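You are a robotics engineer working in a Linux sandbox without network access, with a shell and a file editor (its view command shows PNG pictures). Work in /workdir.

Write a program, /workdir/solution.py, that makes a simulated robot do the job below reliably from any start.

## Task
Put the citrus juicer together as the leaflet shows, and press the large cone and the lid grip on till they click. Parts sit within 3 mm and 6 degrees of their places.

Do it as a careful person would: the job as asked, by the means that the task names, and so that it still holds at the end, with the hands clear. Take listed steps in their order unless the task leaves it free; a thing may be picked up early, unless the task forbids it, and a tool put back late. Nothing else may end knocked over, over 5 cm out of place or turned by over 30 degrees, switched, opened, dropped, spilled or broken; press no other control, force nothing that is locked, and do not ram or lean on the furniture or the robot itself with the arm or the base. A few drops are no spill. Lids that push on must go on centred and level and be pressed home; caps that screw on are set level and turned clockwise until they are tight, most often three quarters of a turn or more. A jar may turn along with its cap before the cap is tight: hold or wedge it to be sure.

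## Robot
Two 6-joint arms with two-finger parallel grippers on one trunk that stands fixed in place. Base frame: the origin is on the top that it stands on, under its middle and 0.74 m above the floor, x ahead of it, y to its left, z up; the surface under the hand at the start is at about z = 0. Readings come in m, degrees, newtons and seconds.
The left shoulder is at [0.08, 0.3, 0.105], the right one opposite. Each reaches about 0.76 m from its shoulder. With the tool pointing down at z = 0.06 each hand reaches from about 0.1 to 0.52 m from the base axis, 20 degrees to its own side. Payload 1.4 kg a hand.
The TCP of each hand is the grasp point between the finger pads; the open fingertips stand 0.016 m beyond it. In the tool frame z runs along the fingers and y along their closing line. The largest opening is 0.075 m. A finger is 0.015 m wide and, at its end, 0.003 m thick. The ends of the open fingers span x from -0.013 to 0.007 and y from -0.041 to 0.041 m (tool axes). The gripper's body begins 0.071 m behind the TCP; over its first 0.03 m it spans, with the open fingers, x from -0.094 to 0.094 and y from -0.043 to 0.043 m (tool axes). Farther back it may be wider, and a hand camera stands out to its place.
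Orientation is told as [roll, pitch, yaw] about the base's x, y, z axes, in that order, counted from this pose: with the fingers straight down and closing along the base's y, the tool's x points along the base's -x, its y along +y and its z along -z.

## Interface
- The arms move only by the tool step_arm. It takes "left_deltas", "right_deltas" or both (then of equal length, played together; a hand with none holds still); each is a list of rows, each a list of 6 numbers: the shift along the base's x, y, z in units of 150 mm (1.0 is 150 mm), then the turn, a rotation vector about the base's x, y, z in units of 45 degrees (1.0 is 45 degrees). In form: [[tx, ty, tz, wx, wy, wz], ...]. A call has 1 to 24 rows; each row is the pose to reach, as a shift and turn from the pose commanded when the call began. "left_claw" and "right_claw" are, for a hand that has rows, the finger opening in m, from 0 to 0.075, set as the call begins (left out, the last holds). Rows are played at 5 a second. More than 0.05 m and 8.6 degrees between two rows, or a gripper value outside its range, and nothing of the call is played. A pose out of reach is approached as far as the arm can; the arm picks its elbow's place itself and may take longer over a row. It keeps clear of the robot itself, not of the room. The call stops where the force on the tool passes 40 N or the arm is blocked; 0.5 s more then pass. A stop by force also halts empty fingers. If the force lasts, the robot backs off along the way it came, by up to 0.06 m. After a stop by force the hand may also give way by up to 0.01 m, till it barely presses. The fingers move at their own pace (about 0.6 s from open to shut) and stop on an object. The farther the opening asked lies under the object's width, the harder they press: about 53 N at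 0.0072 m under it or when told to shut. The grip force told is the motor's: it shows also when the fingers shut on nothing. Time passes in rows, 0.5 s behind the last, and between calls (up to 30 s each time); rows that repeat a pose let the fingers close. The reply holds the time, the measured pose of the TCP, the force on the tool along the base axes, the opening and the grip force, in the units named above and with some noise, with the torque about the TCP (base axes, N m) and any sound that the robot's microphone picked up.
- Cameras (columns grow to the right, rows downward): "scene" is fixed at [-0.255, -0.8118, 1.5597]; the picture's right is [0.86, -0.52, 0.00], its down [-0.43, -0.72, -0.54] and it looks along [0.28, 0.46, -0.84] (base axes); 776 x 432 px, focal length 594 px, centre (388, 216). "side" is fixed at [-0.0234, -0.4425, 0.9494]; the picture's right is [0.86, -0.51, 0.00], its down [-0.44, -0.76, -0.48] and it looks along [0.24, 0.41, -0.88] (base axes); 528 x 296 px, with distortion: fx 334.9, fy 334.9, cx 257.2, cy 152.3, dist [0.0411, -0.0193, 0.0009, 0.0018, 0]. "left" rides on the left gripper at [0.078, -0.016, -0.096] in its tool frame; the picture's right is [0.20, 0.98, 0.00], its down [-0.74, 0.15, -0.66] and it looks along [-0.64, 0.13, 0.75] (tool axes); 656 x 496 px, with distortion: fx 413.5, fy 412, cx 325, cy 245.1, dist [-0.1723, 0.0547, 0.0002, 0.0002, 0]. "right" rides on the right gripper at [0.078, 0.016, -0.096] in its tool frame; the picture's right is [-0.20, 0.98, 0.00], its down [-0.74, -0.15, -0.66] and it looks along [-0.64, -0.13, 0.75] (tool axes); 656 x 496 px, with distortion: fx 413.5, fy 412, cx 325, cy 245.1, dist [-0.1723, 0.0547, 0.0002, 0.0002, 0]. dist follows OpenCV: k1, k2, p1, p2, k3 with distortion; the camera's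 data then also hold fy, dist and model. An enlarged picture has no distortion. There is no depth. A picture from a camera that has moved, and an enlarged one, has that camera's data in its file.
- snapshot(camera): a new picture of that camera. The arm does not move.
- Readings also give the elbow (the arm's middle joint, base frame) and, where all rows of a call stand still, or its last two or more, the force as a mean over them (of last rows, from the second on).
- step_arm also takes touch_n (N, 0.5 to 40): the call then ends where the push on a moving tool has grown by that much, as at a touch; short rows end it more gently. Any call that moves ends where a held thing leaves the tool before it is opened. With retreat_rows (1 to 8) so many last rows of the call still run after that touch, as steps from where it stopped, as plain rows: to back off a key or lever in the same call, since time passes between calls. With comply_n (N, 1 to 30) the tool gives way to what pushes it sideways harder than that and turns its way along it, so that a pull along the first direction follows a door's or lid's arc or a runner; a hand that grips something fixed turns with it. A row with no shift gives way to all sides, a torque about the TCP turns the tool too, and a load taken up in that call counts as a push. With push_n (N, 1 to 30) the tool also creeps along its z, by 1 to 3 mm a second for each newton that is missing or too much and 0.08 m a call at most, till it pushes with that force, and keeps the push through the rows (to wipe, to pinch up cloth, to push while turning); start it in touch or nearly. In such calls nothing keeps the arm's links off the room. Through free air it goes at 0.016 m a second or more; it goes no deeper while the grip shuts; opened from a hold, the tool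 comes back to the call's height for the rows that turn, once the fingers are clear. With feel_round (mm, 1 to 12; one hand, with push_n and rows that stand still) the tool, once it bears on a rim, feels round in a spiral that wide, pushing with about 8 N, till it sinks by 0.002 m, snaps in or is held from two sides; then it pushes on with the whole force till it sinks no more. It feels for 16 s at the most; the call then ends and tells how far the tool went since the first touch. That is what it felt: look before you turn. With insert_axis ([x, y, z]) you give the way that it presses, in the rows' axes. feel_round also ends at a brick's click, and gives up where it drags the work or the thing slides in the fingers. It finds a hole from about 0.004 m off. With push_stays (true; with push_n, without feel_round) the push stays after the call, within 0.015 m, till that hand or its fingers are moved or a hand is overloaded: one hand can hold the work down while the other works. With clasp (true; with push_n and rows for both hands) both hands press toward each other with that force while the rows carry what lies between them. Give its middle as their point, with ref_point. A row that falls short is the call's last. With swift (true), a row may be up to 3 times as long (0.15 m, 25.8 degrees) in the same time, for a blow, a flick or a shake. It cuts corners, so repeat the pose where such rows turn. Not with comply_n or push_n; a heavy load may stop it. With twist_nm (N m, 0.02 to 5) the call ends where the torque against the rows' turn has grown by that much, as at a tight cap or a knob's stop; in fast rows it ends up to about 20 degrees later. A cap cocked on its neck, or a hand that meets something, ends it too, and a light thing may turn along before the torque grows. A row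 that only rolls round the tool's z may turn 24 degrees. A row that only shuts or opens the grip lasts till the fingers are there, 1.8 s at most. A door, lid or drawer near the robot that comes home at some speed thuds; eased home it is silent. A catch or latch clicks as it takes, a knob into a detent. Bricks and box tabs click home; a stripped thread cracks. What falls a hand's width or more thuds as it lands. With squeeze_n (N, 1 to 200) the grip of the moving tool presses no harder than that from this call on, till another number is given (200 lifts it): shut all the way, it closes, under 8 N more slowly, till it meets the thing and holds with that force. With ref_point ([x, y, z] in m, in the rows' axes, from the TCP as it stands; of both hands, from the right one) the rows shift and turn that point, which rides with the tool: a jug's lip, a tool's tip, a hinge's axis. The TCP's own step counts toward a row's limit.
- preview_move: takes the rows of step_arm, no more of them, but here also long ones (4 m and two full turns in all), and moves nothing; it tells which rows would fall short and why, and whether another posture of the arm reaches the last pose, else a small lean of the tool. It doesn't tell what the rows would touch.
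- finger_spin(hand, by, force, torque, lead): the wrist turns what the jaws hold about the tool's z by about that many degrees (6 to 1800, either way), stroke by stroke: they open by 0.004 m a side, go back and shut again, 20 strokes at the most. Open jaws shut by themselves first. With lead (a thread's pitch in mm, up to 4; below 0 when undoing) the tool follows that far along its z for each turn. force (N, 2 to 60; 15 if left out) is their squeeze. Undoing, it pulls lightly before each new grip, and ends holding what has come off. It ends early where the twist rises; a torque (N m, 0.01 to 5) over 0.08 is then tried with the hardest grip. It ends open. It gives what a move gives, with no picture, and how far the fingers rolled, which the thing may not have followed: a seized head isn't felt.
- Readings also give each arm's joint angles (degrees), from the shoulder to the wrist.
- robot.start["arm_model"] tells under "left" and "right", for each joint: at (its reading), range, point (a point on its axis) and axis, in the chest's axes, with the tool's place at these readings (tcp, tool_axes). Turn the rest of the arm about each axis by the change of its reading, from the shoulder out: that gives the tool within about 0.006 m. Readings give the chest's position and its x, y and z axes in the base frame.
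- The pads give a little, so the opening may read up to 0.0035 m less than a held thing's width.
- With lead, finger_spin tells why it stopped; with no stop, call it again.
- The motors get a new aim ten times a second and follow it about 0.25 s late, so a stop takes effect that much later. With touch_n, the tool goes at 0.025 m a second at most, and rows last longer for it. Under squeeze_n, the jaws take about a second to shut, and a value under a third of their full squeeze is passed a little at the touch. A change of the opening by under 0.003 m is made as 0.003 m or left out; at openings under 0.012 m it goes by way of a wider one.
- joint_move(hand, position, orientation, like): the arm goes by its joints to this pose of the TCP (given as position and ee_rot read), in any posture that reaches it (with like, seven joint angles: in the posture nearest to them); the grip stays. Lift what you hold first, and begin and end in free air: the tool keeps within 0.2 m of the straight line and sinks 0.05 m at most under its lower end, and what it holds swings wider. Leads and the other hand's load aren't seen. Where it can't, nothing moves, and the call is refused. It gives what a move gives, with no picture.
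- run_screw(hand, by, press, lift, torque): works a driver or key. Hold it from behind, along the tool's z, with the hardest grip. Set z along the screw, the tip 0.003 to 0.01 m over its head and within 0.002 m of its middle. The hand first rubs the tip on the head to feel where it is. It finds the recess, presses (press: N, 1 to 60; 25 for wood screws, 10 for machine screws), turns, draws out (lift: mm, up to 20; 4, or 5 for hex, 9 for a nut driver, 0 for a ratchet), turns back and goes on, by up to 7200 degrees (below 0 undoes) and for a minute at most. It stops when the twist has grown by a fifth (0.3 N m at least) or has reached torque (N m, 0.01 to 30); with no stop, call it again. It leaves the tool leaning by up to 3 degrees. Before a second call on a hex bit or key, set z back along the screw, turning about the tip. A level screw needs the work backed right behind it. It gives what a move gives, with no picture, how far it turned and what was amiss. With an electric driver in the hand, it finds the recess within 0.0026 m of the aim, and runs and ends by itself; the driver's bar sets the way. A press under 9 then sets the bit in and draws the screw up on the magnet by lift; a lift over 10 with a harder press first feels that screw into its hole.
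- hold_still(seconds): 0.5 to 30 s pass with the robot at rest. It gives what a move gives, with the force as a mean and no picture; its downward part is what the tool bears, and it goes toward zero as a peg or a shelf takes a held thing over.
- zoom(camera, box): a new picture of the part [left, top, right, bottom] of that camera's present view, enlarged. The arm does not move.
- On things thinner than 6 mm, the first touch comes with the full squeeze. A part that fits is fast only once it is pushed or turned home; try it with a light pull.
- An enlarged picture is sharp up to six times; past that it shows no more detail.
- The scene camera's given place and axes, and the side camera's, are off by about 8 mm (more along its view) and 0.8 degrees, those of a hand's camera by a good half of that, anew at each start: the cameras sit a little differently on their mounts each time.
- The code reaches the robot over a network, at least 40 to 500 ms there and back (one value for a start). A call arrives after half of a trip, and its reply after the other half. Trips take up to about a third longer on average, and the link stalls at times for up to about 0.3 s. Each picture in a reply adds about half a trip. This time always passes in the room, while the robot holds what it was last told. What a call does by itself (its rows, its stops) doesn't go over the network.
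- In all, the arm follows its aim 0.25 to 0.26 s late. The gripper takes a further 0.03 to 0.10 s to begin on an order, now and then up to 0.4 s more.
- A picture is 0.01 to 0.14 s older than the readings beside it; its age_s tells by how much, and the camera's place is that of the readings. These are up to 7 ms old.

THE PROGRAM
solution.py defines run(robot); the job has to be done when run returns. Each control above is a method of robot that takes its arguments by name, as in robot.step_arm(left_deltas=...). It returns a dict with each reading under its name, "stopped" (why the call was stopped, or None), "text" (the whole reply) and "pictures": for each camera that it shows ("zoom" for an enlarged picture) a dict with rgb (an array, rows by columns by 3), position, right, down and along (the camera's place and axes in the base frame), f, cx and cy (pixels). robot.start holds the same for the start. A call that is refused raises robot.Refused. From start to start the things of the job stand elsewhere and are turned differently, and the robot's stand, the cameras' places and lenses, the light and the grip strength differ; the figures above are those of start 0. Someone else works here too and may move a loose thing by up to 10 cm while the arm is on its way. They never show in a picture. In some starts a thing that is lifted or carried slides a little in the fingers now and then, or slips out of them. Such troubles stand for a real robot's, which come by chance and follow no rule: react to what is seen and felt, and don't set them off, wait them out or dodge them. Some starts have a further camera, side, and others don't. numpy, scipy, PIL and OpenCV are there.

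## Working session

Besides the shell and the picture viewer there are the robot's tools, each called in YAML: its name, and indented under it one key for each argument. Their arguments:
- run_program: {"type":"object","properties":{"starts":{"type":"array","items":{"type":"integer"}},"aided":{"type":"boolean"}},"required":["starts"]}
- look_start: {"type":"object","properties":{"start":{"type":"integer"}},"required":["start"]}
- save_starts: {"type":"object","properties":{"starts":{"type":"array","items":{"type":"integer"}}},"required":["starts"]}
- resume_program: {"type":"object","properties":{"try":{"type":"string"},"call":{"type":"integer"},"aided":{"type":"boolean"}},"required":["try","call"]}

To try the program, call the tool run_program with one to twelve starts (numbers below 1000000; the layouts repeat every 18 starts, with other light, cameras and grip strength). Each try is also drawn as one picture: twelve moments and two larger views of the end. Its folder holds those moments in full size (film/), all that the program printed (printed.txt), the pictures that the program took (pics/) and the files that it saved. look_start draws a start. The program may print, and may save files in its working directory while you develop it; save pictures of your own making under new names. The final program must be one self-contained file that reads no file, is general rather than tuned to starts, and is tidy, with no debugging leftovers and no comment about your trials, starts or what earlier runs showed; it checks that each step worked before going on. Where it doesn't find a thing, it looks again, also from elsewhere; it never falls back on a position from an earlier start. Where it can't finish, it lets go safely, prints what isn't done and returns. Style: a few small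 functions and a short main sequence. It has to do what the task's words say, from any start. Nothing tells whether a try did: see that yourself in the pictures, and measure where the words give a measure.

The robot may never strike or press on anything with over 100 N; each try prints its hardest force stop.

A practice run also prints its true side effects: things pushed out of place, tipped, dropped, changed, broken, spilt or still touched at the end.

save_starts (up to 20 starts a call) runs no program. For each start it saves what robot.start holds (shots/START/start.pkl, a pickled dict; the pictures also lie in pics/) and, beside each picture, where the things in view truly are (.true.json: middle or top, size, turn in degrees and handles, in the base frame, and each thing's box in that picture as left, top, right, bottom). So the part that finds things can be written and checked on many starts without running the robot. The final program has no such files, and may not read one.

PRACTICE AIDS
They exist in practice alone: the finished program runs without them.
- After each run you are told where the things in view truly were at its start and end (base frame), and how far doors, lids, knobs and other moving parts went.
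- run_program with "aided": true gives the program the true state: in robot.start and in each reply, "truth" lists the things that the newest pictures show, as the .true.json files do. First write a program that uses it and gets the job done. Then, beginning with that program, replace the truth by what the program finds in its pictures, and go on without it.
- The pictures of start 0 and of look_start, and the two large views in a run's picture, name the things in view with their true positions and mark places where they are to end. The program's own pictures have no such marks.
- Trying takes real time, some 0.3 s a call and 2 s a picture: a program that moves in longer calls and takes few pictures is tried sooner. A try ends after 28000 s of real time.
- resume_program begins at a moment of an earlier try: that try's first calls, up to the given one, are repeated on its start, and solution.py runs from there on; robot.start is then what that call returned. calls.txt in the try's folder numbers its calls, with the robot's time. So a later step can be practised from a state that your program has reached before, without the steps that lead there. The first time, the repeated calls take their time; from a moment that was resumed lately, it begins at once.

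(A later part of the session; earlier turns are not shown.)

```bash
cd /workdir && cat src/g_*.py src/h_*.py
```

```text
# ---------------------------------------------------------------- finding the parts

TILE = np.column_stack(grid(np.arange(-.05, .05, .003), np.arange(-.05, .05, .003), [0]))
TABLE = np.column_stack(grid(np.arange(.1, .61, .1), np.arange(-.6, .71, .1), [BOARD / 2]))
PATCH = np.column_stack(grid(np.linspace(-.11, .11, 5), np.linspace(-.11, .11, 5), [BOARD]))
LOOKOUT = np.radians([0, -20, 100, 84, 90, 0])


def rests(shape, tilts, step):
    """The poses in which a shape lies at these tilts, toward bearings so many degrees apart."""
    return [shape.resting(tilt, bearing) for tilt in tilts
            for bearing in np.arange(0, 360 if .1 < tilt < 3 else 1, step) * DEG]


def sightings(view, shape, fallen):
    """The poses on the table at which a shape best matches a view."""
    probes = shape.middle(np.eye(4)) + .6 * shape.radius * np.array([X, Y, -X, -Y, 0 * X])
    found, poses = [], rests(shape, [0, 15 * DEG, *shape.tilts()] if fallen else [0], 20)
    for centre in TABLE[view.frames(TABLE + probes[-1], .05)]:
        places = centre + TILE
        places = places[view.tinted(shape, view.project(places[:, None] + probes)).mean(1) > .4]
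        if len(places) and view.shows(shape.sample(pose(shift=places.mean(0)))).mean() > .4:
            for rest in poses:
                scores = view.matches(shape, pose(shift=places.mean(0)) @ rest, places - places.mean(0))
                found += [(scores[i], pose(shift=places[i]) @ rest) for i in peaks(scores, places, .012, 2)]
    return [at for _, at in sorted(found, key=lambda sighting: -sighting[0])[:8 if fallen else 4]]


def rivals(cell, part, at):
    """The parts that are thought to be where this part would be."""
    return [p for p in [cell.base, *cell.steps, cell.holder] if p.known and p is not part and p.carrier is None
            and norm(p.middle() - part.shape.middle(at)) < .6 * (p.shape.radius + part.shape.radius)]


def has_boss(view, at):
    """Whether the picture shows the base's dark boss on its light top."""
    boss, top = (view.sample(view.project(apply(at, Shape.ring(r, z, 12, 0)[None, :, :3])))
                 for r, z in ((.009, .075), (.04, .0553)))
    return np.median(boss) < .6 * np.median(top)


def detect(eye, views, part, fallen, hints=()):
    """Seek a part on the table, and take the best fit that has its colour and no better explanation."""
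    cell, shape, fits = eye.cell, part.shape, []
    for view in views:
        eye.aim(view, part)
        for guess in [*hints, *sightings(view, shape, fallen or bool(shape.tint))]:
            found = fit(view, shape, guess, view.along(shape, guess, .006, .025))
            overlap, upright = view.overlap(shape, found.at), 1 + .1 * np.digitize(found.at[2, 2], (.9, .99))
            least = shape.sure + (-.04 if shape.tint and overlap > .7 else .08)
            if (found.score > least and overlap > .4 and view.shows(shape.sample(found.at)).mean() > .6
                    and all(p.trust < found.score for p in rivals(cell, part, found.at))
                    and (shape is not BASE or has_boss(view, found.at))):
                fits.append(((found.score * overlap) ** 3 * found.edges * upright, found))
    if fits:
        found = max(fits, key=lambda rated: rated[0])[1]
        for rival in rivals(cell, part, found.at):
            rival.forget()
        part.local, part.trust = found.at, found.score
        part.unsettle(.1, .3, keep=0)
        eye.absorb(part, found)
        part.lies_at(*(0, .0005, .2 * DEG) if part is cell.base else (BOARD / 2, .004))


def scan(eye, wanted=(), fallen=False):
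    """Look over the table. Measure the parts that are known, and seek the wanted ones that are not."""
    cell = eye.cell
    strips = [np.column_stack(grid([.1, .58], [y - .2, y + .2], [0, .05])) for y in (-.38, -.1, .18, .46)]
    views = [eye.picture(points) for points in ([None] if eye.carrier else strips)]
    for view, part in itertools.product(views, [cell.base, *cell.steps, cell.holder]):
        if eye.carrier and part.known and part.carrier is None and part.shape is not HOLDER:
            eye.aim(view, part)
            if view.shows(part.sample()).mean() > .8:
                eye.measure(view, part)
    for part in sorted(wanted, key=lambda p: -p.shape.sure):
        if not part.known:
            detect(eye, views, part, fallen)


def lookouts(cell, wanted):
    """The cameras one after another, each brought to a place from which it looks over the table."""
    yield from (arm.eye for arm in cell.arms)
    for part in wanted:
        if not part.known and part.last_seen is not None:
            with contextlib.suppress(Setback):
                yield inspect(cell, PATCH + part.last_seen[:3, 3] * [1, 1, 0], slope=65 * DEG, distance=.35)
    for arm in cell.arms:
        park(arm)
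    yield cell.scene
    for heading, arm in itertools.product((-55, -20, 30, 0), cell.arms[::-1]):
        with contextlib.suppress(Setback):
            park(cell.other(arm))
            travel(arm, arm.turned(LOOKOUT, heading * DEG))
        yield from (arm.eye, cell.scene)


def seek(cell, wanted):
    """Look for parts from one place after another till they are found."""
    for fallen in (False, True):
        eyes = lookouts(cell, wanted)
        while not all(part.known for part in wanted) and (eye := next(eyes, None)):
            scan(eye, wanted, fallen)
    for part in wanted:
        if not part.known:
            raise Setback(f'the {part.name} is nowhere to be seen')


def examine(cell, part):
    """Look closely at a part on the table, and find out anew how it lies and how it is turned."""
    eye = inspect(cell, part.sample(), part, distance=.2 + 1.5 * part.shape.size)
    if part is cell.shaft:
        eye.find_turn(part, 60 * DEG)
        return
    view = eye.picture(eye.surround(part, .015))
    eye.aim(view, part)
    hints = likely_shifts(view, part.shape, part.place(), .03, np.array([X, Y]))
    part.forget()
    detect(eye, [view], part, part.last_seen[2, 2] < .9, hints)
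    if not part.known:
        scan(eye, [part])
        raise Setback(f'the {part.name} is not where it was')
    if part is cell.jug:
        cell.handle.local = np.eye(4)
        eye.find_turn(cell.handle, 360 * DEG)


def marker(cell):
    """The part of the juicer that shows best where it stands."""
    return max(cell.stack, key=lambda part: part.shape.radius * (not part.shape.clear))


def has_moved(arm):
    """Measure where the juicer stands, if need be from a better place. Tells whether it has been moved."""
    cell, eye, post, before = arm.cell, arm.eye, arm.joints, arm.cell.base.middle()
    if not eye.look(marker(cell), reach=.02):
        view_from(arm, marker(cell).sample(), marker(cell), distance=.35)
        if not eye.finds(marker(cell)):
            raise Setback('the juicer is not where it was')
    if norm(cell.base.middle() - before) < .02:
        if norm(arm.joints - post) > .05:
            travel(arm, post)
        return False
    cell.base.lies_at(0, .001, .3 * DEG)
    if cell.jug in cell.stack:
        eye.find_turn(cell.handle, 360 * DEG)
    elif cell.shaft not in cell.stack:
        eye.find_turn(cell.socket, 60 * DEG)
    return True


def wake(cell):
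    """Raise the hands, and learn from the fingers in the pictures how the cameras sit."""
    for arm in cell.arms:
        arm.glide(pose(shift=arm.place()[:3, 3] * [1, 1, 0] + .2 * Z) @ pointing(0, 22 * DEG), .02)
        arm.eye.look(arm.fingers)
    for arm in cell.arms:
        park(arm)
        arm.eye.look(arm.fingers)


def survey(cell):
    """Find the parts, and learn by looks at the base from several places how the arms are off."""
    wanted = [cell.base, cell.holder, *cell.steps[1:]]
    scan(cell.scene, wanted)
    seek(cell, [cell.base])
    for arm in cell.arms[::-1]:
        park(cell.other(arm))
        for aside in (-30 * DEG, 30 * DEG):
            view_from(arm, cell.base.sample(), cell.base, slope=45 * DEG + aside / 3, aside=aside)
            if not arm.eye.finds(cell.base):
                cell.base.forget()
                raise Setback('the base is not where it was')
            scan(arm.eye, wanted)
        arm.eye.find_turn(cell.socket, 60 * DEG)
    cell.base.trust = 1.
    with contextlib.suppress(Setback):
        seek(cell, wanted)
    seek(cell, [cell.holder, cell.jug])
    cell.shaft.local, cell.holder.shape = cell.holder.place(), HOLDER
    cell.shaft.unsettle(.005, 3 * DEG)
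    examine(cell, cell.jug)
# ---------------------------------------------------------------- taking and laying down

def follow(arm, part):
    """Look at a part on the way to it, and make sure that it is still there."""
    before = part.middle()
    if not arm.eye.look(part, reach=.03):
        part.forget()
        raise Setback(f'the {part.name} is not where it was')
    if norm(part.middle() - before) > .02:
        raise Setback(f'the {part.name} has been moved')


def pick(arm, part, tool):
    """Take a part with the tool at this pose, and lift it."""
    cell, high = arm.cell, rise(arm.cell, part, part.place())
    tips = min(apply(tool @ at, finger.corners)[:, 2].min() for finger, at in arm.solids(span(part))[:2])
    grasp = inv(part.place()) @ raised(tool, max(lowest(part, part.place()) + .001 - tips, 0))
    park(cell.other(arm))
    travel(arm, arm.solve(raised(tool, high))[0], span(part))
    follow(arm, part)
    arm.settle(raised(part.place() @ grasp, high - .012), .003)
    follow(arm, part)
    arm.glide(raised(part.place() @ grasp, .005))
    arm.eye.look(part)
    if arm.settle(part.place() @ grasp, .001) > .005:
        raise Setback(f'something keeps the fingers from the {part.name}')
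    arm.grip(0)
    if abs(arm.opening + .001 - part.design.pinch[2]) > .004:
        raise Setback(f'the fingers missed the {part.name}')
    if lowest(part, part.place()) < .02:
        cell.spots.append(part.middle() * [1, 1, 0])
    part.hand_to(arm)
    arm.load = part
    part.unsettle(.002, 2 * DEG)
    arm.glide(raised(arm.place(), high))
    arm.eye.look(part, reach=.01)


def holding(arm, at, turn=0., keyed=False):
    """The tool pose that has the load's foot and axis as in this pose. About that axis the load is turned
    from how it is now: by an angle, or till its hexagon is keyed to the pose's."""
    now = arm.load.place()
    now = changed(now, np.r_[(at - now)[:3, 3], turn_between(now[:3, 2], at[:3, 2])])
    if keyed:
        turn = (change(now, at)[3:] @ at[:3, 2] + 30 * DEG) % (60 * DEG) - 30 * DEG
    return now @ pose(Z * turn) @ inv(arm.load.local)


def carry(arm, at, least=0.):
    """Bring the load over a pose. Tells whether the arm, as it holds it, can put it there."""
    (rating,), (tool,) = ratings(arm, arm.load, at, inv(arm.load.local)[None])
    if rating > least:
        travel(arm, arm.solve(raised(tool, rise(arm.cell, arm.load, at)))[0])
    return rating > least


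def release(arm, carrier):
    """Let go of the load, and draw the hand up."""
    part = arm.load
    arm.relax()
    part.hand_to(carrier)
    arm.load = None
    arm.grip(span(part))
    part.unsettle(.002, 2 * DEG)
    arm.glide(raised(arm.place(), rise(arm.cell, part, part.place())))


def lay_down(arm, wished=None):
    """Put the load on the table: near the wished pose, or without one upright if that can be done."""
    part = arm.load
    if wished is None:
        places = stations(arm, part, [0, 20 * DEG, *part.shape.tilts(), 45 * DEG, 135 * DEG])
    else:
        hinge = unit(np.cross(Z, wished[:3, 2]))
        places = [changed(changed(wished, np.r_[0, 0, 0, hinge * tip * DEG]), np.r_[0, 0, 0, Z * turn * DEG])
                  for turn, tip in itertools.product((0, 8, -8, 16, -16), (0, 15, -15))]
    for least, at in itertools.product((.15, 0), places):
        at = raised(at, BOARD - lowest(part, at))
        if carry(arm, at, least):
            arm.eye.look(part, reach=.01)
            arm.settle(holding(arm, raised(at, .006)), .003)
            arm.glide(holding(arm, raised(at, -.003)), .003, free=False)
            return release(arm, None)
    raise Setback(f'there is no place to put the {part.name} down')


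# ---------------------------------------------------------------- putting a part on

def level(cell, part):
    """How high a part's foot is over the base's."""
    return (inv(cell.base.place()) @ part.place())[2, 3]


def misfit(cell, part):
    """How far a part's rim is above its place, or half of how far it is off its axis."""
    at = inv(on_axis(cell, part)) @ part.place()
    return max(norm(at[:2, 3]) / 2, at[2, 3] + part.shape.radius * angle_between(at[:3, 2], Z))


def watch(cell, part):
    """Measure a part and its guide with both cameras. Tells whether one of them shows the part."""
    guides = dict.fromkeys([cell.stack[-1], cell.guide(part, level(cell, part))])
    return any([arm.eye.look(*guides, part, reach=.005) for arm in cell.arms])


def seated(cell, part):
    """Whether a part that stands free on the juicer is home."""
    shown = watch(cell, part)
    return part.clicked if part.design.click else shown and misfit(cell, part) < .005


def line_up(arm, height, lead):
    """Hold the load a little above a height, where a nod of the shoulder brings it to its axis, shifted by lead."""
    for gap, within in ((.006, .001), (.005, .0005)):
        arm.load.unsettle(.001, DEG)
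        watch(arm.cell, arm.load)
        goal = pose(shift=lead) @ holding(arm, on_axis(arm.cell, arm.load, height), keyed=arm.load.shape.keyed)
        _, axes, points = arm.posture(arm.joints)
        nod = axes[1] * gap / np.cross(axes[1], goal[:3, 3] - points[1])[2]
        arm.settle(changed(goal, np.r_[0, 0, 0, nod], points[1]), within, arm.load.local[:3, 3])


def sink(arm, lead, turn):
    """Lower the load along its axis as far as it goes easily, turning it first. Tells whether it is well in."""
    cell, part, before, drift = arm.cell, arm.load, np.inf, np.zeros(3)
    while part.design.seat + .001 < level(cell, part) < before - .004:
        before = level(cell, part)
        at = pose(shift=lead) @ on_axis(cell, part, max(before - .014, part.design.seat - .003))
        goal = pose(shift=-drift) @ holding(arm, at, turn)
        joints, leeway = arm.solve(goal, near=True)
        if turn and (leeway < 2 * DEG or Room(arm, cell.stack, [part]).clearance(joints, arm.opening) < .005):
            return False
        arm.glide(goal, .004, free=False)
        turn, drift = 0., .7 * drift + .4 * (part.place() - at)[:3, 3] * [1, 1, 0]
    return level(cell, part) < part.design.seat + .01


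def lower(arm, height, lead):
    """Lower the load through a height. A hexagon that does not go in is turned to and fro till it does."""
    part = arm.load
    arm.nudge(part.place()[:3, 3], Z * (height - .004 - level(arm.cell, part)), *NOD)
    for turn in [0] + part.design.hexagon * ([10] * 4 + [-10] * 8):
        if sink(arm, lead, turn * DEG):
            break


def press(arm):
    """Press the load down, harder and harder, till it clicks."""
    part, tool = arm.load, arm.place()
    for force in range(10, 49, 4):
        with contextlib.suppress(Setback):
            arm.bear_down(raised(tool, arm.place()[2, 3] - tool[2, 3]), force)
        if not arm.load:
            raise Setback(f'the {part.name} slipped out')
        if part.clicked:
            break
    arm.relax()


def centre(arm):
    """Lift the load off its seat by a hair and bring it, within its play, onto the juicer's axis."""
    cell, part = arm.cell, arm.load
    for viewer in cell.arms:
        viewer.eye.look(marker(cell), part)
    foot = marker(cell).place()[:3, 3]
    shift = foot + cell.base.place()[:3, 2] * (level(cell, part) - level(cell, marker(cell))) - part.place()[:3, 3]
    if .001 < norm(shift) < .006:
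        arm.settle(pose(shift=shift + .001 * Z) @ arm.place(), .0007, part.local[:3, 3], free=False)


def hover(arm):
    """Hold the load over the juicer, with the other arm's camera on both, and see that its host is in order."""
    cell, part, watcher = arm.cell, arm.load, arm.cell.other(arm)
    host = cell.guide(part, part.design.entry)
    for _ in range(3):
        if not carry(arm, on_axis(cell, part)):
            raise Setback(f'the {part.name} has turned in the fingers')
        view_from(watcher, np.vstack([part.sample(), host.sample()]), part, slope=25 * DEG, distance=.3)
        if not has_moved(watcher):
            break
    if host in cell.stack:
        host.unsettle(.002, 2 * DEG)
    part.unsettle(.004, 5 * DEG)
    watch(cell, part)
    if host is cell.stack[-1] and misfit(cell, host) > .007:
        cell.stack.pop()
        raise Setback(f'the {host.name} has left its seat')


def insert(arm):
    """Put the load onto the juicer. Where it meets an edge, the soft wrist lets it slide the way that
    the fingers lean, so it is aimed a little short of the middle."""
    cell, part, design = arm.cell, arm.load, arm.load.design
    hover(arm)
    height = design.entry
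    for short in (.001, .003, .001, .004):
        lead = -short * arm.place()[:3, 2] * [1, 1, 0]
        line_up(arm, height, lead)
        lower(arm, height, lead)
        part.unsettle(.001, DEG)
        watch(cell, part)
        if design.click and not part.clicked and level(cell, part) < design.seat + .008:
            press(arm)
        if part.clicked if design.click else misfit(cell, part) < .004:
            centre(arm)
            break
        height = np.clip(level(cell, part) + .002, design.seat + .007, design.entry)
    else:
        if level(cell, part) > design.seat + .01:
            arm.glide(raised(arm.place(), rise(cell, part, part.place())), free=False)
            raise Setback(f'the {part.name} does not go on')
    release(arm, cell.base)
    if not seated(cell, part):
        raise Setback(f'the {part.name} does not sit right')
    cell.stack.append(part)


# ---------------------------------------------------------------- the job

TRIES = 10


def advance(cell):
    """Bring the next part to its place, or to a pose on the table from which it gets there."""
    part = cell.steps[len(cell.stack) - 1]
    if part.carrier is cell.base:
        inspect(cell, part.sample(), part, slope=30 * DEG)
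        if seated(cell, part):
            return cell.stack.append(part)
    seek(cell, [part])
    if part.carrier is None:
        examine(cell, part)
    arm, tool, station = plan(cell, part)
    pick(arm, part, tool)
    return insert(arm) if station is None else lay_down(arm, station)


def recover(cell):
    """Free the hands after a setback."""
    for arm in cell.arms:
        with contextlib.suppress(Setback):
            if arm.load:
                lay_down(arm)
            elif arm.opening < WIDEST - .002:
                arm.grip(arm.opening + .02)
                arm.glide(raised(arm.place(), .03), free=False)


def review(cell):
    """See that the parts that were clicked on are still in their places."""
    for part in cell.steps:
        eyes = (inspect(cell, part.sample(), part, slope=slope * DEG) for slope in (25, 45))
        if part.clicked and not any(eye.look(part, reach=.015) for eye in eyes):
            cell.stack.remove(part)
            raise Setback(f'the {part.name} has left its place')


def persist(cell, step, done):
    """Repeat a step till it is done. After each setback there is more whim in its choices."""
    cell.whim = 0.
    for _ in range(TRIES):
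        try:
            step(cell)
        except Setback as setback:
            print(f'{setback}; trying again')
            cell.whim = min(cell.whim + .1, .4)
            recover(cell)
        if done():
            return
    raise Setback('giving up')


def run(robot):
    cell = Cell(robot)
    with contextlib.suppress(Setback):
        wake(cell)
    try:
        persist(cell, survey, lambda: cell.shaft.known and cell.handle.known)
        for part in cell.steps:
            persist(cell, advance, lambda: part in cell.stack)
        review(cell)
    except Setback as setback:
        print(f'{setback}. Not in place:', ', '.join(part.name for part in cell.steps if part not in cell.stack))
        recover(cell)
    for arm in cell.arms:
        with contextlib.suppress(Setback):
            park(arm)
```

```bash
cd /workdir && cat src/b_*.py src/c_*.py src/d_*.py
```

```text
# ---------------------------------------------------------------- the parts and the hand (mm)

def hexagon(across, z):
    corners = np.arange(30, 391, 60) * DEG
    return np.c_[np.cos(corners), np.sin(corners), np.ones(7)] * [across / 3 ** .5, across / 3 ** .5, z]


# tints: the logarithms of red to green and of green to blue, and how far each may be off
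GREEN, YELLOW, ORANGE = ((-.45, .6), (.25, .4)), ((.2, 1.2), (.17, .55)), ((.62, .85), (.2, .4))

BASE = Shape([(0, 0, 0), (73, 0, 0), (73.6, 3, 1), (74.4, 10, 1), (75, 19, 0), (68.7, 55.3, 1),
              (12.7, 55.3, 1), (12.7, 73.4, 0), (11.5, 75, .5), (0, 75, 0)])
SOCKET = Shape([(0, 0, 0), (12.7, 0, 1), (12.7, 18.1, .3), (11.5, 19.7, .5), (0, 19.7, 0)],
               lines=[(2, hexagon(13, 19.7))], sure=.35)
SHAFT = Shape([(0, 0, 0), (6, 3, 0), (6, 105, 0), (4, 108, 0), (0, 108, 0)], smooth=False,
              lines=[(1, pair) for pair in zip(hexagon(12, 3)[:6], hexagon(12, 105))]
              + [(1, hexagon(8, 108)), (1, hexagon(12, 105))])
HOLDER = Shape([(0, 0, 0), (10.5, 0, 1), (10.5, 25, 1), (7.5, 25, 0), (7.5, 0, 0)])
RACKED_SHAFT = Shape([(0, 0, 0), (10.5, 0, .5), (10.5, 25, .5), (6.6, 25, 0), (6.6, 105, 0), (4, 108, .5), (0, 108, 0)])
JUG = Shape([(14.4, 0, .3), (66.1, 0, 1), (76.5, 84.5, 1), (74.1, 84.5, 1), (63.6, 3.8, 1),
             (17.2, 3.8, .5), (17.2, 53.6, 1), (14.4, 53.6, .5)], sure=.3, clear=True)
HANDLE = Shape([(0, 0, 0), (60, 84, 0)], clear=True, tube=11, sure=.3,
               lines=[(1, [(77, 0, 71), (98, 0, 71), (108, 0, 60), (103, 0, 32), (92, 0, 23), (71, 0, 23)])])
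COLLAR = Shape([(7.85, 8.3, 0), (17.6, 8.3, 0), (17.6, 0, 1), (22.5, 0, 1), (22.5, 12.8, 1), (7.85, 12.8, 1),
                (7.85, 8.3, 1)], tint=GREEN)
STRAINER = Shape([(7.6, 0, 0), (61.4, 0, 1), (72, 14, 0), (72, 20.4, 0), (79.5, 20.4, 1), (79.5, 40, 1),
                  (76.5, 40, 1), (76.5, 26.4, .5), (68.9, 25, 0), (68.9, 13, .5), (59, 2.8, 0),
                  (7.6, 2.8, 1), (7.6, 0, 0)])
DISC = Shape([(0, 0, 0), (54, 0, 1), (54, 2.4, 1), (16, 2.6, .5), (16, 16.5, 1), (7.7, 16.5, 1), (7.7, 0, 0)],
             tint=YELLOW)
SMALL_CONE = Shape([(0, 0, 0), (27.3, 0, 1), (27.3, 2.5, 1), (21.3, 2.5, .3), (21.3, 11.4, 0), (18.8, 24.2, 0),
                    (10.9, 38.8, 0), (3.3, 45.9, 0), (0, 45.9, 0)], tint=YELLOW)
LARGE_CONE = Shape([(0, 0, 0), (29.5, 0, 1), (29.5, 12, .3), (25.8, 28.2, 0), (15.5, 47.3, 0),
                    (2.8, 58.4, 0), (0, 58.4, 0)], tint=ORANGE)
LID = Shape([(80.5, 0, 0), (83.5, .3, 1), (83.5, 10.1, 1), (76.4, 12.9, .5), (66.2, 40.5, .5), (40, 57.6, .5),
             (15.1, 58.5, 0), (15.1, 60.8, 1), (6.7, 60.8, .5), (6.7, 74, 1), (0, 74, 0)], sure=.4, clear=True)
GRIP = Shape([(0, 13, 0), (7, 13, 0), (7, 0, 1), (12, 0, 1), (12, 5.9, .1), (16.15, 11.05, .2),
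              (16.15, 21.1, 1), (0, 21.1, 0)], tint=ORANGE)

# pinch: radius, height and width of the place where it is held. gape: how much wider the fingers open.
# host: the part that it meets first. bed: the one that centres it in the end.
# entry, seat: heights of its foot over the base's foot where it meets its host and where it ends.
Design = namedtuple('Design', 'name shape pinch host bed entry seat weight gape hexagon click',
                    defaults=(.2, .02, False, False))
STEPS = [Design('shaft', SHAFT, (0, .085, .012), 'socket', 'socket', .075, .055, hexagon=True),
         Design('jug', JUG, (0, .043, .0344), 'shaft', 'base', .163, .0553, weight=2.5),
         Design('collar', COLLAR, (0, .009, .045), 'shaft', 'jug', .1565, .1022),
         Design('strainer', STRAINER, (.078, .035, .003), 'shaft', 'base', .163, .1195, weight=1),
         Design('pulp disc', DISC, (0, .0116, .032), 'shaft', 'strainer', .163, .1232),
         Design('small cone', SMALL_CONE, (0, .0125, .042), 'shaft', 'pulp disc', .163, .1394, gape=.009,
                hexagon=True),
         Design('large cone', LARGE_CONE, (0, .009, .059), 'small cone', 'small cone', .185, .1433, click=True),
         Design('lid', LID, (0, .071, .0134), 'strainer', 'strainer', .1595, .1525, weight=1, gape=.011),
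         Design('lid grip', GRIP, (0, .0165, .0323), 'lid', 'lid', .2265, .2135, click=True)]

FINGER_EDGE = np.array([(6.5, 18.3, -38), (6.2, 7.55, -11.7), (5.9, 2.8, 15.7), (5.5, .2, 16), (-5.4, .2, 15.9),
                        (-18.2, .2, 1.5), (-50, 2.2, -35)])
OPEN_FINGERS = Shape([(0, -20, 0), (20, 0, 0)], clear=True, smooth=False,
                     lines=[(1, (FINGER_EDGE + [0, 37.5, 0]) * [1, side, 1]) for side in (1, -1)])
FINGER = np.array([(6, 0, 16), (6, 3, 16), (-6, 0, 16), (-6, 3, 16), (8, 26, -52), (-92, 0, -47),
                   (-92, 27, -47), (8, 0, -71), (8, 27, -71), (-92, 0, -71), (-92, 27, -71)]) / 1000
FINGERS = [Solid(FINGER * [1, side, 1]) for side in (1, -1)]
HAND = [box((-94, 10), (-50, 50), (-101, -66)), box((-80, -8), (-35, 35), (-200, -100))]
CAMERA = box((-15, 15), (-15, 15), (-22, 6))
LINK = box((-32, 32), (-32, 32), (-32, 32))
POST = Shape([(0, 0, 0), (50, 0, 0), (30, 100, 0), (30, 500, 0)])
PAD = .011
WIDEST = .075


# ---------------------------------------------------------------- fitting shapes to pictures

Edges = namedtuple('Edges', 'points uv normal weight pull')
Fit = namedtuple('Fit', 'score at cov edges')


class View:
    """A pinhole camera, the things that may stand in its way, and perhaps its picture."""

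    def __init__(self, at, f, centre, size, rgb=None):
        self.at, self.f, self.centre, self.size, self.rgb = at, f, np.array(centre), np.array(size), rgb
        self.blockers, self.maps = [], {}
        if rgb is not None:
            self.smooth = cv2.GaussianBlur(rgb.astype(np.float32), (0, 0), 1.)

    def project(self, points):
        local = apply(inv(self.at), points)
        return self.centre + self.f * local[..., :2] / np.maximum(local[..., 2:], .001)

    def depth(self, point):
        return (point - self.at[:3, 3]) @ self.at[:3, 2]

    def along(self, shape, at, across, deep):
        """Covariance of a pose that is known within across, but within deep along the line of sight."""
        ray = unit(shape.middle(at) - self.at[:3, 3])
        return loose(across, 6 * DEG) + block_diag(np.outer(ray, ray) * deep ** 2, np.zeros((3, 3)))

    def frames(self, points, margin=0.):
        """Which points lie within the picture, or within a margin of it."""
        slack = margin * self.f / np.maximum(self.depth(points), .1)[:, None]
        return (abs(self.project(points) - self.size / 2) < self.size / 2 - 4 + slack).all(1)

    def shows(self, points):
        free = self.frames(points)
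        for solid, at in self.blockers:
            back = inv(at)
            free[free] = ~solid.hides(apply(back, points[free]), apply(back, self.at[:3, 3]))
        return free

    def sample(self, uv):
        return cv2.remap(self.smooth, uv.astype(np.float32), None, cv2.INTER_LINEAR,
                         borderMode=cv2.BORDER_REPLICATE)

    def edges(self, shape, at):
        """The edges of a shape that the view shows. pull: how far each moves along its normal
        for a shift and a turn of the shape about its middle."""
        points, ways, weights = shape.edges(apply(inv(at), self.at[:3, 3]))
        points, ways = apply(at, points), ways @ at[:3, :3].T
        free = self.shows(points)
        points, ways, weights = points[free], ways[free], weights[free]
        uv = self.project(points)
        tangent = (self.project(points + 1e-5 * ways) - uv) / 1e-5
        normal = unit(tangent[:, ::-1] * [1, -1])
        pull = np.stack([((self.project(points + 1e-5 * e) - uv) * normal).sum(1) / 1e-5 for e in (X, Y, Z)], 1)
        weights = weights * np.minimum(1, 2 * norm(tangent, axis=1) / norm(pull, axis=1))
        return Edges(points, uv, normal, weights, np.c_[pull, np.cross(points - shape.middle(at), pull)])

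    def edge_maps(self, scale):
        """For twelve directions, where an edge across that direction stands out in the picture, shrunk by scale."""
        if scale not in self.maps:
            small = cv2.resize(self.smooth, None, fx=scale, fy=scale, interpolation=cv2.INTER_AREA)
            gx, gy = (cv2.Sobel(small, cv2.CV_32F, i, 1 - i) / 8 for i in (1, 0))
            total = (gx * gx + gy * gy).sum(2)
            strength = total / (total + (small.mean(2) + 20) / 16)
            ways = [np.float32(((gx * np.cos(a) + gy * np.sin(a)) ** 2).sum(2) / (total + 1e-6)) ** 8 * strength
                    for a in np.arange(12) * 15 * DEG]
            self.maps[scale] = np.pad([cv2.GaussianBlur(way, (0, 0), 1) - cv2.GaussianBlur(way, (0, 0), 3)
                                       for way in ways], ((0, 0), (1, 1), (1, 1)))
        return self.maps[scale]

    def matches(self, shape, at, shifts):
        """Roughly how well the shape's edges match the picture at each shift from a pose."""
        edges, depth = self.edges(shape, at), self.depth(shape.middle(at))
        if edges.weight.sum() < 10 or depth < .05:
            return np.zeros(len(shifts))
        scale = min(1., 2 ** (np.round(2 * np.log2(depth / (self.f * shape.grain))) / 2))
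        maps, every = self.edge_maps(scale), slice(None, None, len(edges.uv) // 120 + 1)
        uv = (self.project(edges.points[every] + shifts[:, None]) + .5) * scale + 1
        u, v = np.clip(uv, 0, np.array(maps.shape[:0:-1]) - 1).astype(int).transpose(2, 0, 1)
        way = np.round(np.arctan2(*edges.normal[every].T[::-1]) / (15 * DEG)).astype(int) % 12
        return maps[way, v, u] @ edges.weight[every] / edges.weight[every].sum()

    def tinted(self, shape, uv):
        """How near the picture's colour at these pixels is to the shape's, from 0 to 1."""
        if shape.tint is None:
            return np.ones(uv.shape[:-1])
        levels = np.log(self.sample(uv) + 8)
        return np.exp(-.5 * (((levels[..., :2] - levels[..., 1:] - shape.tint[0]) / shape.tint[1]) ** 2).sum(-1) ** 2)

    def overlap(self, shape, at):
        """How well a shape's silhouette and the patch of its colour cover each other, from 0 to 1."""
        if shape.tint is None:
            return 1.
        outline = self.project(apply(at, shape.skin))
        spread = np.linspace(-.65, .65, 50) * np.ptp(outline, axis=0).max()
        uv = (outline.min(0) + outline.max(0)) / 2 + np.column_stack(grid(spread, spread))
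        inside = (np.c_[uv, np.ones(len(uv))] @ ConvexHull(outline).equations.T).max(1) < 0
        colour = self.tinted(shape, uv[None])[0] > .4
        return (inside & colour).sum() / (inside | colour).sum()


def edge_peaks(view, uv, normal, reach, count):
    """Offsets along the normals and strengths (0 to 1) of the picture's edges near each pixel."""
    offsets = np.arange(-reach - 2, reach + 3.)
    tangent = normal[:, ::-1] * [1, -1]
    line = uv[:, None] + offsets[:, None] * normal[:, None]
    strips = np.stack([view.sample(line + k * tangent[:, None]) for k in (-3, -1, 1, 3)])
    level = np.sqrt(strips.mean((0, 3))[:, 1:-1] + 20) / 12
    rise = norm((strips[:, :, 2:] - strips[:, :, :-2]).mean(0), axis=2) / 2 / level
    drift = norm((strips[2:] - strips[:2]).mean(0)[:, 1:-1], axis=2) / 4 / level
    left, mid, right = rise[:, :-2], rise[:, 1:-1], rise[:, 2:]
    peak = (mid >= left) & (mid > right) & (mid > 2 * drift[:, 1:-1])
    where = offsets[2:-2] + .5 * (left - right) / np.minimum(left - 2 * mid + right, -1e-6)
    strength = peak * (mid ** 2 / (mid ** 2 + 4) + .02 * np.log1p(mid)) / 1.08
    best = np.argsort(-strength, axis=1)[:, :count]
    return np.take_along_axis(where, best, 1), np.take_along_axis(strength, best, 1)


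def agreement(moves, where, strength, width):
    """For trial moves of the edge points: the support by the best edge of the picture, and its offset."""
    support = strength * np.exp(-.5 * ((where - moves[..., None]) / width) ** 2)
    best = support.argmax(-1)[..., None]
    return support.max(-1), np.take_along_axis(np.broadcast_to(where, support.shape), best, -1)[..., 0]


def fit(view, shape, guess, doubt):
    """Fit a shape's edges to a view, from a guess with this covariance of shift and turn.
    The score is the share of the edges that were found."""
    root = np.linalg.cholesky(doubt)
    at, done, fine = guess, np.zeros(6), max(.8, view.f / 2500)
    for trials, scale in ((120, 1), (40, .3), (1, 0), (1, 0)):
        _, uv, normal, weight, pull = view.edges(shape, at)
        if weight.sum() < 10:
            return Fit(0, guess, doubt, 0)
        pull = pull @ root
        play = np.percentile(norm(pull, axis=1), 80) * scale
        where, strength = edge_peaks(view, uv, normal, int(np.clip(2.5 * play, 4, 90)), 8 if scale else 3)
        steps = RANDOM.normal(size=(trials, 6)) * scale * (np.arange(trials) > 0)[:, None]
        for width in np.geomspace(max(play / 3, 1.5 * fine), fine, 7):
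            support, offset = agreement(steps @ pull.T, where, strength, width)
            w = support * weight / (3 * width) ** 2
            info = (w[:, None] * pull.T) @ pull + np.eye(6)
            steps = np.linalg.solve(info, ((w * offset) @ pull - done)[..., None])[..., 0]
        score = agreement(steps @ pull.T, where, strength, 1.3 * fine)[0] @ weight / weight.sum()
        best = np.argmax(score - .004 * ((steps + done) ** 2).sum(1))
        at, done = changed(at, root @ steps[best], shape.middle(at)), done + steps[best]
    return Fit(score[best], at, root @ inv(info[best]) @ root.T, weight.sum())


def peaks(scores, places, apart, count):
    """The indices of the best scores whose places lie well apart."""
    scores, found = scores.copy(), []
    while len(found) < count and scores.max() > 0:
        found.append(scores.argmax())
        scores[norm(places - places[found[-1]], axis=1) < apart] = 0
    return found


def likely_shifts(view, shape, guess, reach, plane):
    """Three poses, shifted along two axes by up to reach, at which the shape's edges match best."""
    steps = np.arange(-reach, reach, 1.2 * shape.grain)
    shifts = np.column_stack(grid(steps, steps)) @ plane
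    return [pose(shift=shifts[i]) @ guess for i in peaks(view.matches(shape, guess, shifts), shifts, .008, 3)]


def loose(shift, turn):
    """Covariance of a pose that is known this well."""
    return np.diag(np.r_[[shift] * 3, [turn] * 3] ** 2)


def best_fit(fits):
    return max(fits, key=lambda found: found.score)


# ---------------------------------------------------------------- what is known

class Belief:
    """A Kalman filter over the errors of all poses. An owner's sway is the Jacobian of its pose."""

    def __init__(self):
        self.cov, self.owners = np.zeros((0, 0)), []

    def enrol(self, owner, spread):
        owner.slots = len(self.cov) + np.arange(len(spread))
        self.cov = block_diag(self.cov, np.diag(np.square(spread)))
        self.owners.append(owner)

    def widen(self, slots, spread, keep=1.):
        self.cov[slots] *= keep
        self.cov[:, slots] *= keep
        self.cov[slots, slots] += np.square(spread)

    def surprise(self, jacobian, miss, noise):
        return miss @ np.linalg.solve(jacobian @ self.cov @ jacobian.T + noise, miss)

    def update(self, jacobian, miss, noise):
        total = jacobian @ self.cov @ jacobian.T + noise
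        gain = np.linalg.solve(total, jacobian @ self.cov).T
        self.cov -= gain @ total @ gain.T
        self.cov = (self.cov + self.cov.T) / 2
        for owner in self.owners:
            owner.correct(gain[owner.slots] @ miss)


class Placed:
    """Something whose pose is known relative to its carrier: an arm, a part, or None for the table."""

    def __init__(self, belief, spread, carrier=None, local=None):
        self.belief, self.carrier, self.local = belief, carrier, local
        belief.enrol(self, spread)

    def place(self):
        return self.carrier.place() @ self.local if self.carrier else self.local

    def sway(self):
        sway = self.carrier.sway() if self.carrier else np.zeros((6, len(self.belief.cov)))
        sway[:, self.slots] += adjoint(self.place())
        return sway

    def correct(self, step):
        if self.local is not None:
            self.local = self.local @ pose(step[3:], step[:3])

    def put(self, at):
        self.local = inv(self.carrier.place()) @ at if self.carrier else at


class Part(Placed):
    """A shape, and what is known of its pose."""

    def __init__(self, belief, name, shape, design=None, carrier=None, local=None):
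        super().__init__(belief, np.full(6, 2e-4), carrier, local)
        self.name, self.shape, self.design = name, shape, design
        self.trust, self.clicked, self.last_seen = 0., False, None

    @property
    def known(self):
        return self.local is not None and (not isinstance(self.carrier, Part) or self.carrier.known)

    def middle(self):
        return self.shape.middle(self.place())

    def sample(self):
        return self.shape.sample(self.place())

    def forget(self):
        self.last_seen, self.carrier, self.local = self.place(), None, None

    def unsettle(self, shift, turn, keep=1.):
        self.belief.widen(self.slots, [shift] * 3 + [turn] * 3, keep)

    def hand_to(self, carrier):
        """From now on it moves with another carrier."""
        at, before = self.place(), self.sway()
        self.carrier = carrier
        self.put(at)
        transfer = np.eye(len(self.belief.cov))
        transfer[self.slots] += adjoint(inv(at)) @ (before - self.sway())
        self.belief.cov = transfer @ self.belief.cov @ transfer.T

    def lies_at(self, height, give, level=None):
        """Tell the belief how high its lowest point is, within give, and that it is upright within level."""
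        at = self.place()
        jacobian = (adjoint(pose(shift=-at[:3, 3])) @ self.sway())[2:5]
        miss = np.r_[height - apply(at, self.shape.skin)[:, 2].min(), turn_between(at[:3, 2], Z)[:2]]
        self.belief.update(jacobian, miss, np.diag([give, level or 99, level or 99]) ** 2)


def camera_pose(picture):
    return framed([picture[axis] for axis in ('right', 'down', 'along')], picture['position'])


class Eye(Placed):
    """A camera, on an arm or fixed in the room."""

    def __init__(self, cell, name, arm=None):
        super().__init__(cell.belief, np.array([.008, .008, .012, .014, .014, .014]) * (.57 if arm else 1), arm)
        self.cell, self.name, self.lens = cell, name, cell.robot.start['pictures'][name]
        self.size = np.array(self.lens['rgb'].shape[1::-1])
        self.put(camera_pose(self.lens))
        self.as_read = self.local

    def picture(self, points=None):
        """A picture without distortion, enlarged to these points."""
        low, high = np.zeros(2), self.size
        if points is not None:
            local = apply(inv(self.place()), points)
            ray = np.clip(local[:, :2] / np.maximum(local[:, 2:], .01), -1, 1)
            r2, (k1, k2) = (ray ** 2).sum(1, keepdims=True), self.lens.get('dist', (0, 0))[:2]
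            uv = ray * (1 + k1 * r2 + k2 * r2 ** 2) * self.lens['f'] + [self.lens['cx'], self.lens['cy']]
            half = self.size / 2 * np.clip((np.ptp(uv, axis=0) / self.size).max(), 1 / 6, 1)
            centre = np.clip((uv.min(0) + uv.max(0)) / 2, half, self.size - half)
            low, high = centre - half, centre + half
        shot = self.cell.call('zoom', camera=self.name, box=[int(v) for v in (*low, *high)])['pictures']['zoom']
        if self.carrier:
            self.carrier.note(camera_pose(shot) @ inv(self.as_read), self.carrier.joints)
        return View(self.place(), shot['f'], (shot['cx'] - .5, shot['cy'] - .5), shot['rgb'].shape[1::-1], shot['rgb'])

    def aim(self, view, part):
        """Bring a view's pose and blockers up to date for a look at a part."""
        view.at, view.blockers = self.place(), self.cell.blockers(self, part)

    def jacobian(self, part):
        """How the errors shift and turn a part as this camera sees it."""
        return adjoint(pose(shift=-part.middle())) @ (part.sway() - self.sway())

    def doubt(self, part):
        jacobian = self.jacobian(part)
        return jacobian @ self.belief.cov @ jacobian.T

    def surround(self, part, margin):
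        """Points around all the room that a part may take up."""
        margin += 2.5 * np.sqrt(np.diag(self.doubt(part))[:3].max())
        ways = np.vstack([np.eye(3), -np.eye(3)]) * margin
        return (apply(part.place(), part.shape.hull.corners)[:, None] + ways).reshape(-1, 3)

    def look(self, *parts, reach=0.):
        """Measure parts in one close picture. The last is sought within reach of where it is expected.
        Tells whether the picture shows that one."""
        view = self.picture(np.vstack([self.surround(part, .004 + reach * .7) for part in parts]))
        for part in parts[:-1]:
            self.measure(view, part)
        return self.measure(view, parts[-1], reach)

    def finds(self, part):
        """Look for a part where it is expected, and then as far as someone may have moved it."""
        return self.look(part, reach=.02) or self.look(part, reach=.11)

    def measure(self, view, part, reach=0.):
        self.aim(view, part)
        shape, guess, doubt = part.shape, part.place(), 3 * self.doubt(part) + loose(.001, DEG)
        spread = np.sqrt(np.diag(doubt)[:3].max())
        found = fit(view, shape, guess, doubt)
        if spread > .008 or (reach and found.score < shape.sure + .15):
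            plane = view.at[:3, :2].T if isinstance(part.carrier, Arm) else np.array([X, Y])
            guesses = likely_shifts(view, shape, guess, min(max(reach, 1.5 * spread), .11), plane)
            fits = [fit(view, shape, at, view.along(shape, at, .006, max(spread, reach / 6))) for at in guesses]
            found = best_fit([found] + [far for far in fits if far.score > found.score + .04])
        return self.absorb(part, found, sought=reach > 0)

    def absorb(self, part, found, sought=True):
        """Let a fit correct the belief, if it is good enough to be the part. A part of the juicer
        is taken to be far from its place only if it was sought, and then the whole juicer is."""
        if found.score < .8 * part.shape.sure:
            return False
        middle = part.shape.middle(found.at)
        miss = np.r_[middle - part.middle(), change(part.place(), found.at)[3:]]
        ray = middle - self.place()[:3, 3]
        noise = found.cov + loose(2.5e-4, .4 * DEG) + block_diag(np.outer(ray, ray) * .007 ** 2, np.zeros((3, 3)))
        if not part.shape.keyed:
            noise[3:, 3:] += np.outer(found.at[:3, 2], found.at[:3, 2])
        if self.belief.surprise(self.jacobian(part), miss, noise) > 20:
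            fast = part in self.cell.stack or part is self.cell.socket
            if fast and not sought:
                return False
            (self.cell.base if fast else part).unsettle(norm(miss[:3]), norm(miss[3:]))
        self.belief.update(self.jacobian(part), miss, noise)
        return True

    def find_turn(self, part, period):
        """Find how a part is turned about its axis."""
        view = self.picture(apply(part.place(), part.shape.envelope))
        self.aim(view, part)
        doubt, axis = 3 * self.doubt(part) + loose(.001, DEG), part.place()[:3, 2]
        doubt[3:, 3:] += np.outer(axis, axis) * (5 * DEG) ** 2
        found = best_fit(fit(view, part.shape, part.place() @ pose(Z * turn), doubt)
                         for turn in np.arange(0, period, 10 * DEG))
        if found.score >= part.shape.sure:
            part.local = part.local @ pose(Z * change(np.eye(4), inv(part.place()) @ found.at)[5])
            self.belief.widen(part.slots[5:], .2, 0)
        return self.absorb(part, found)
```

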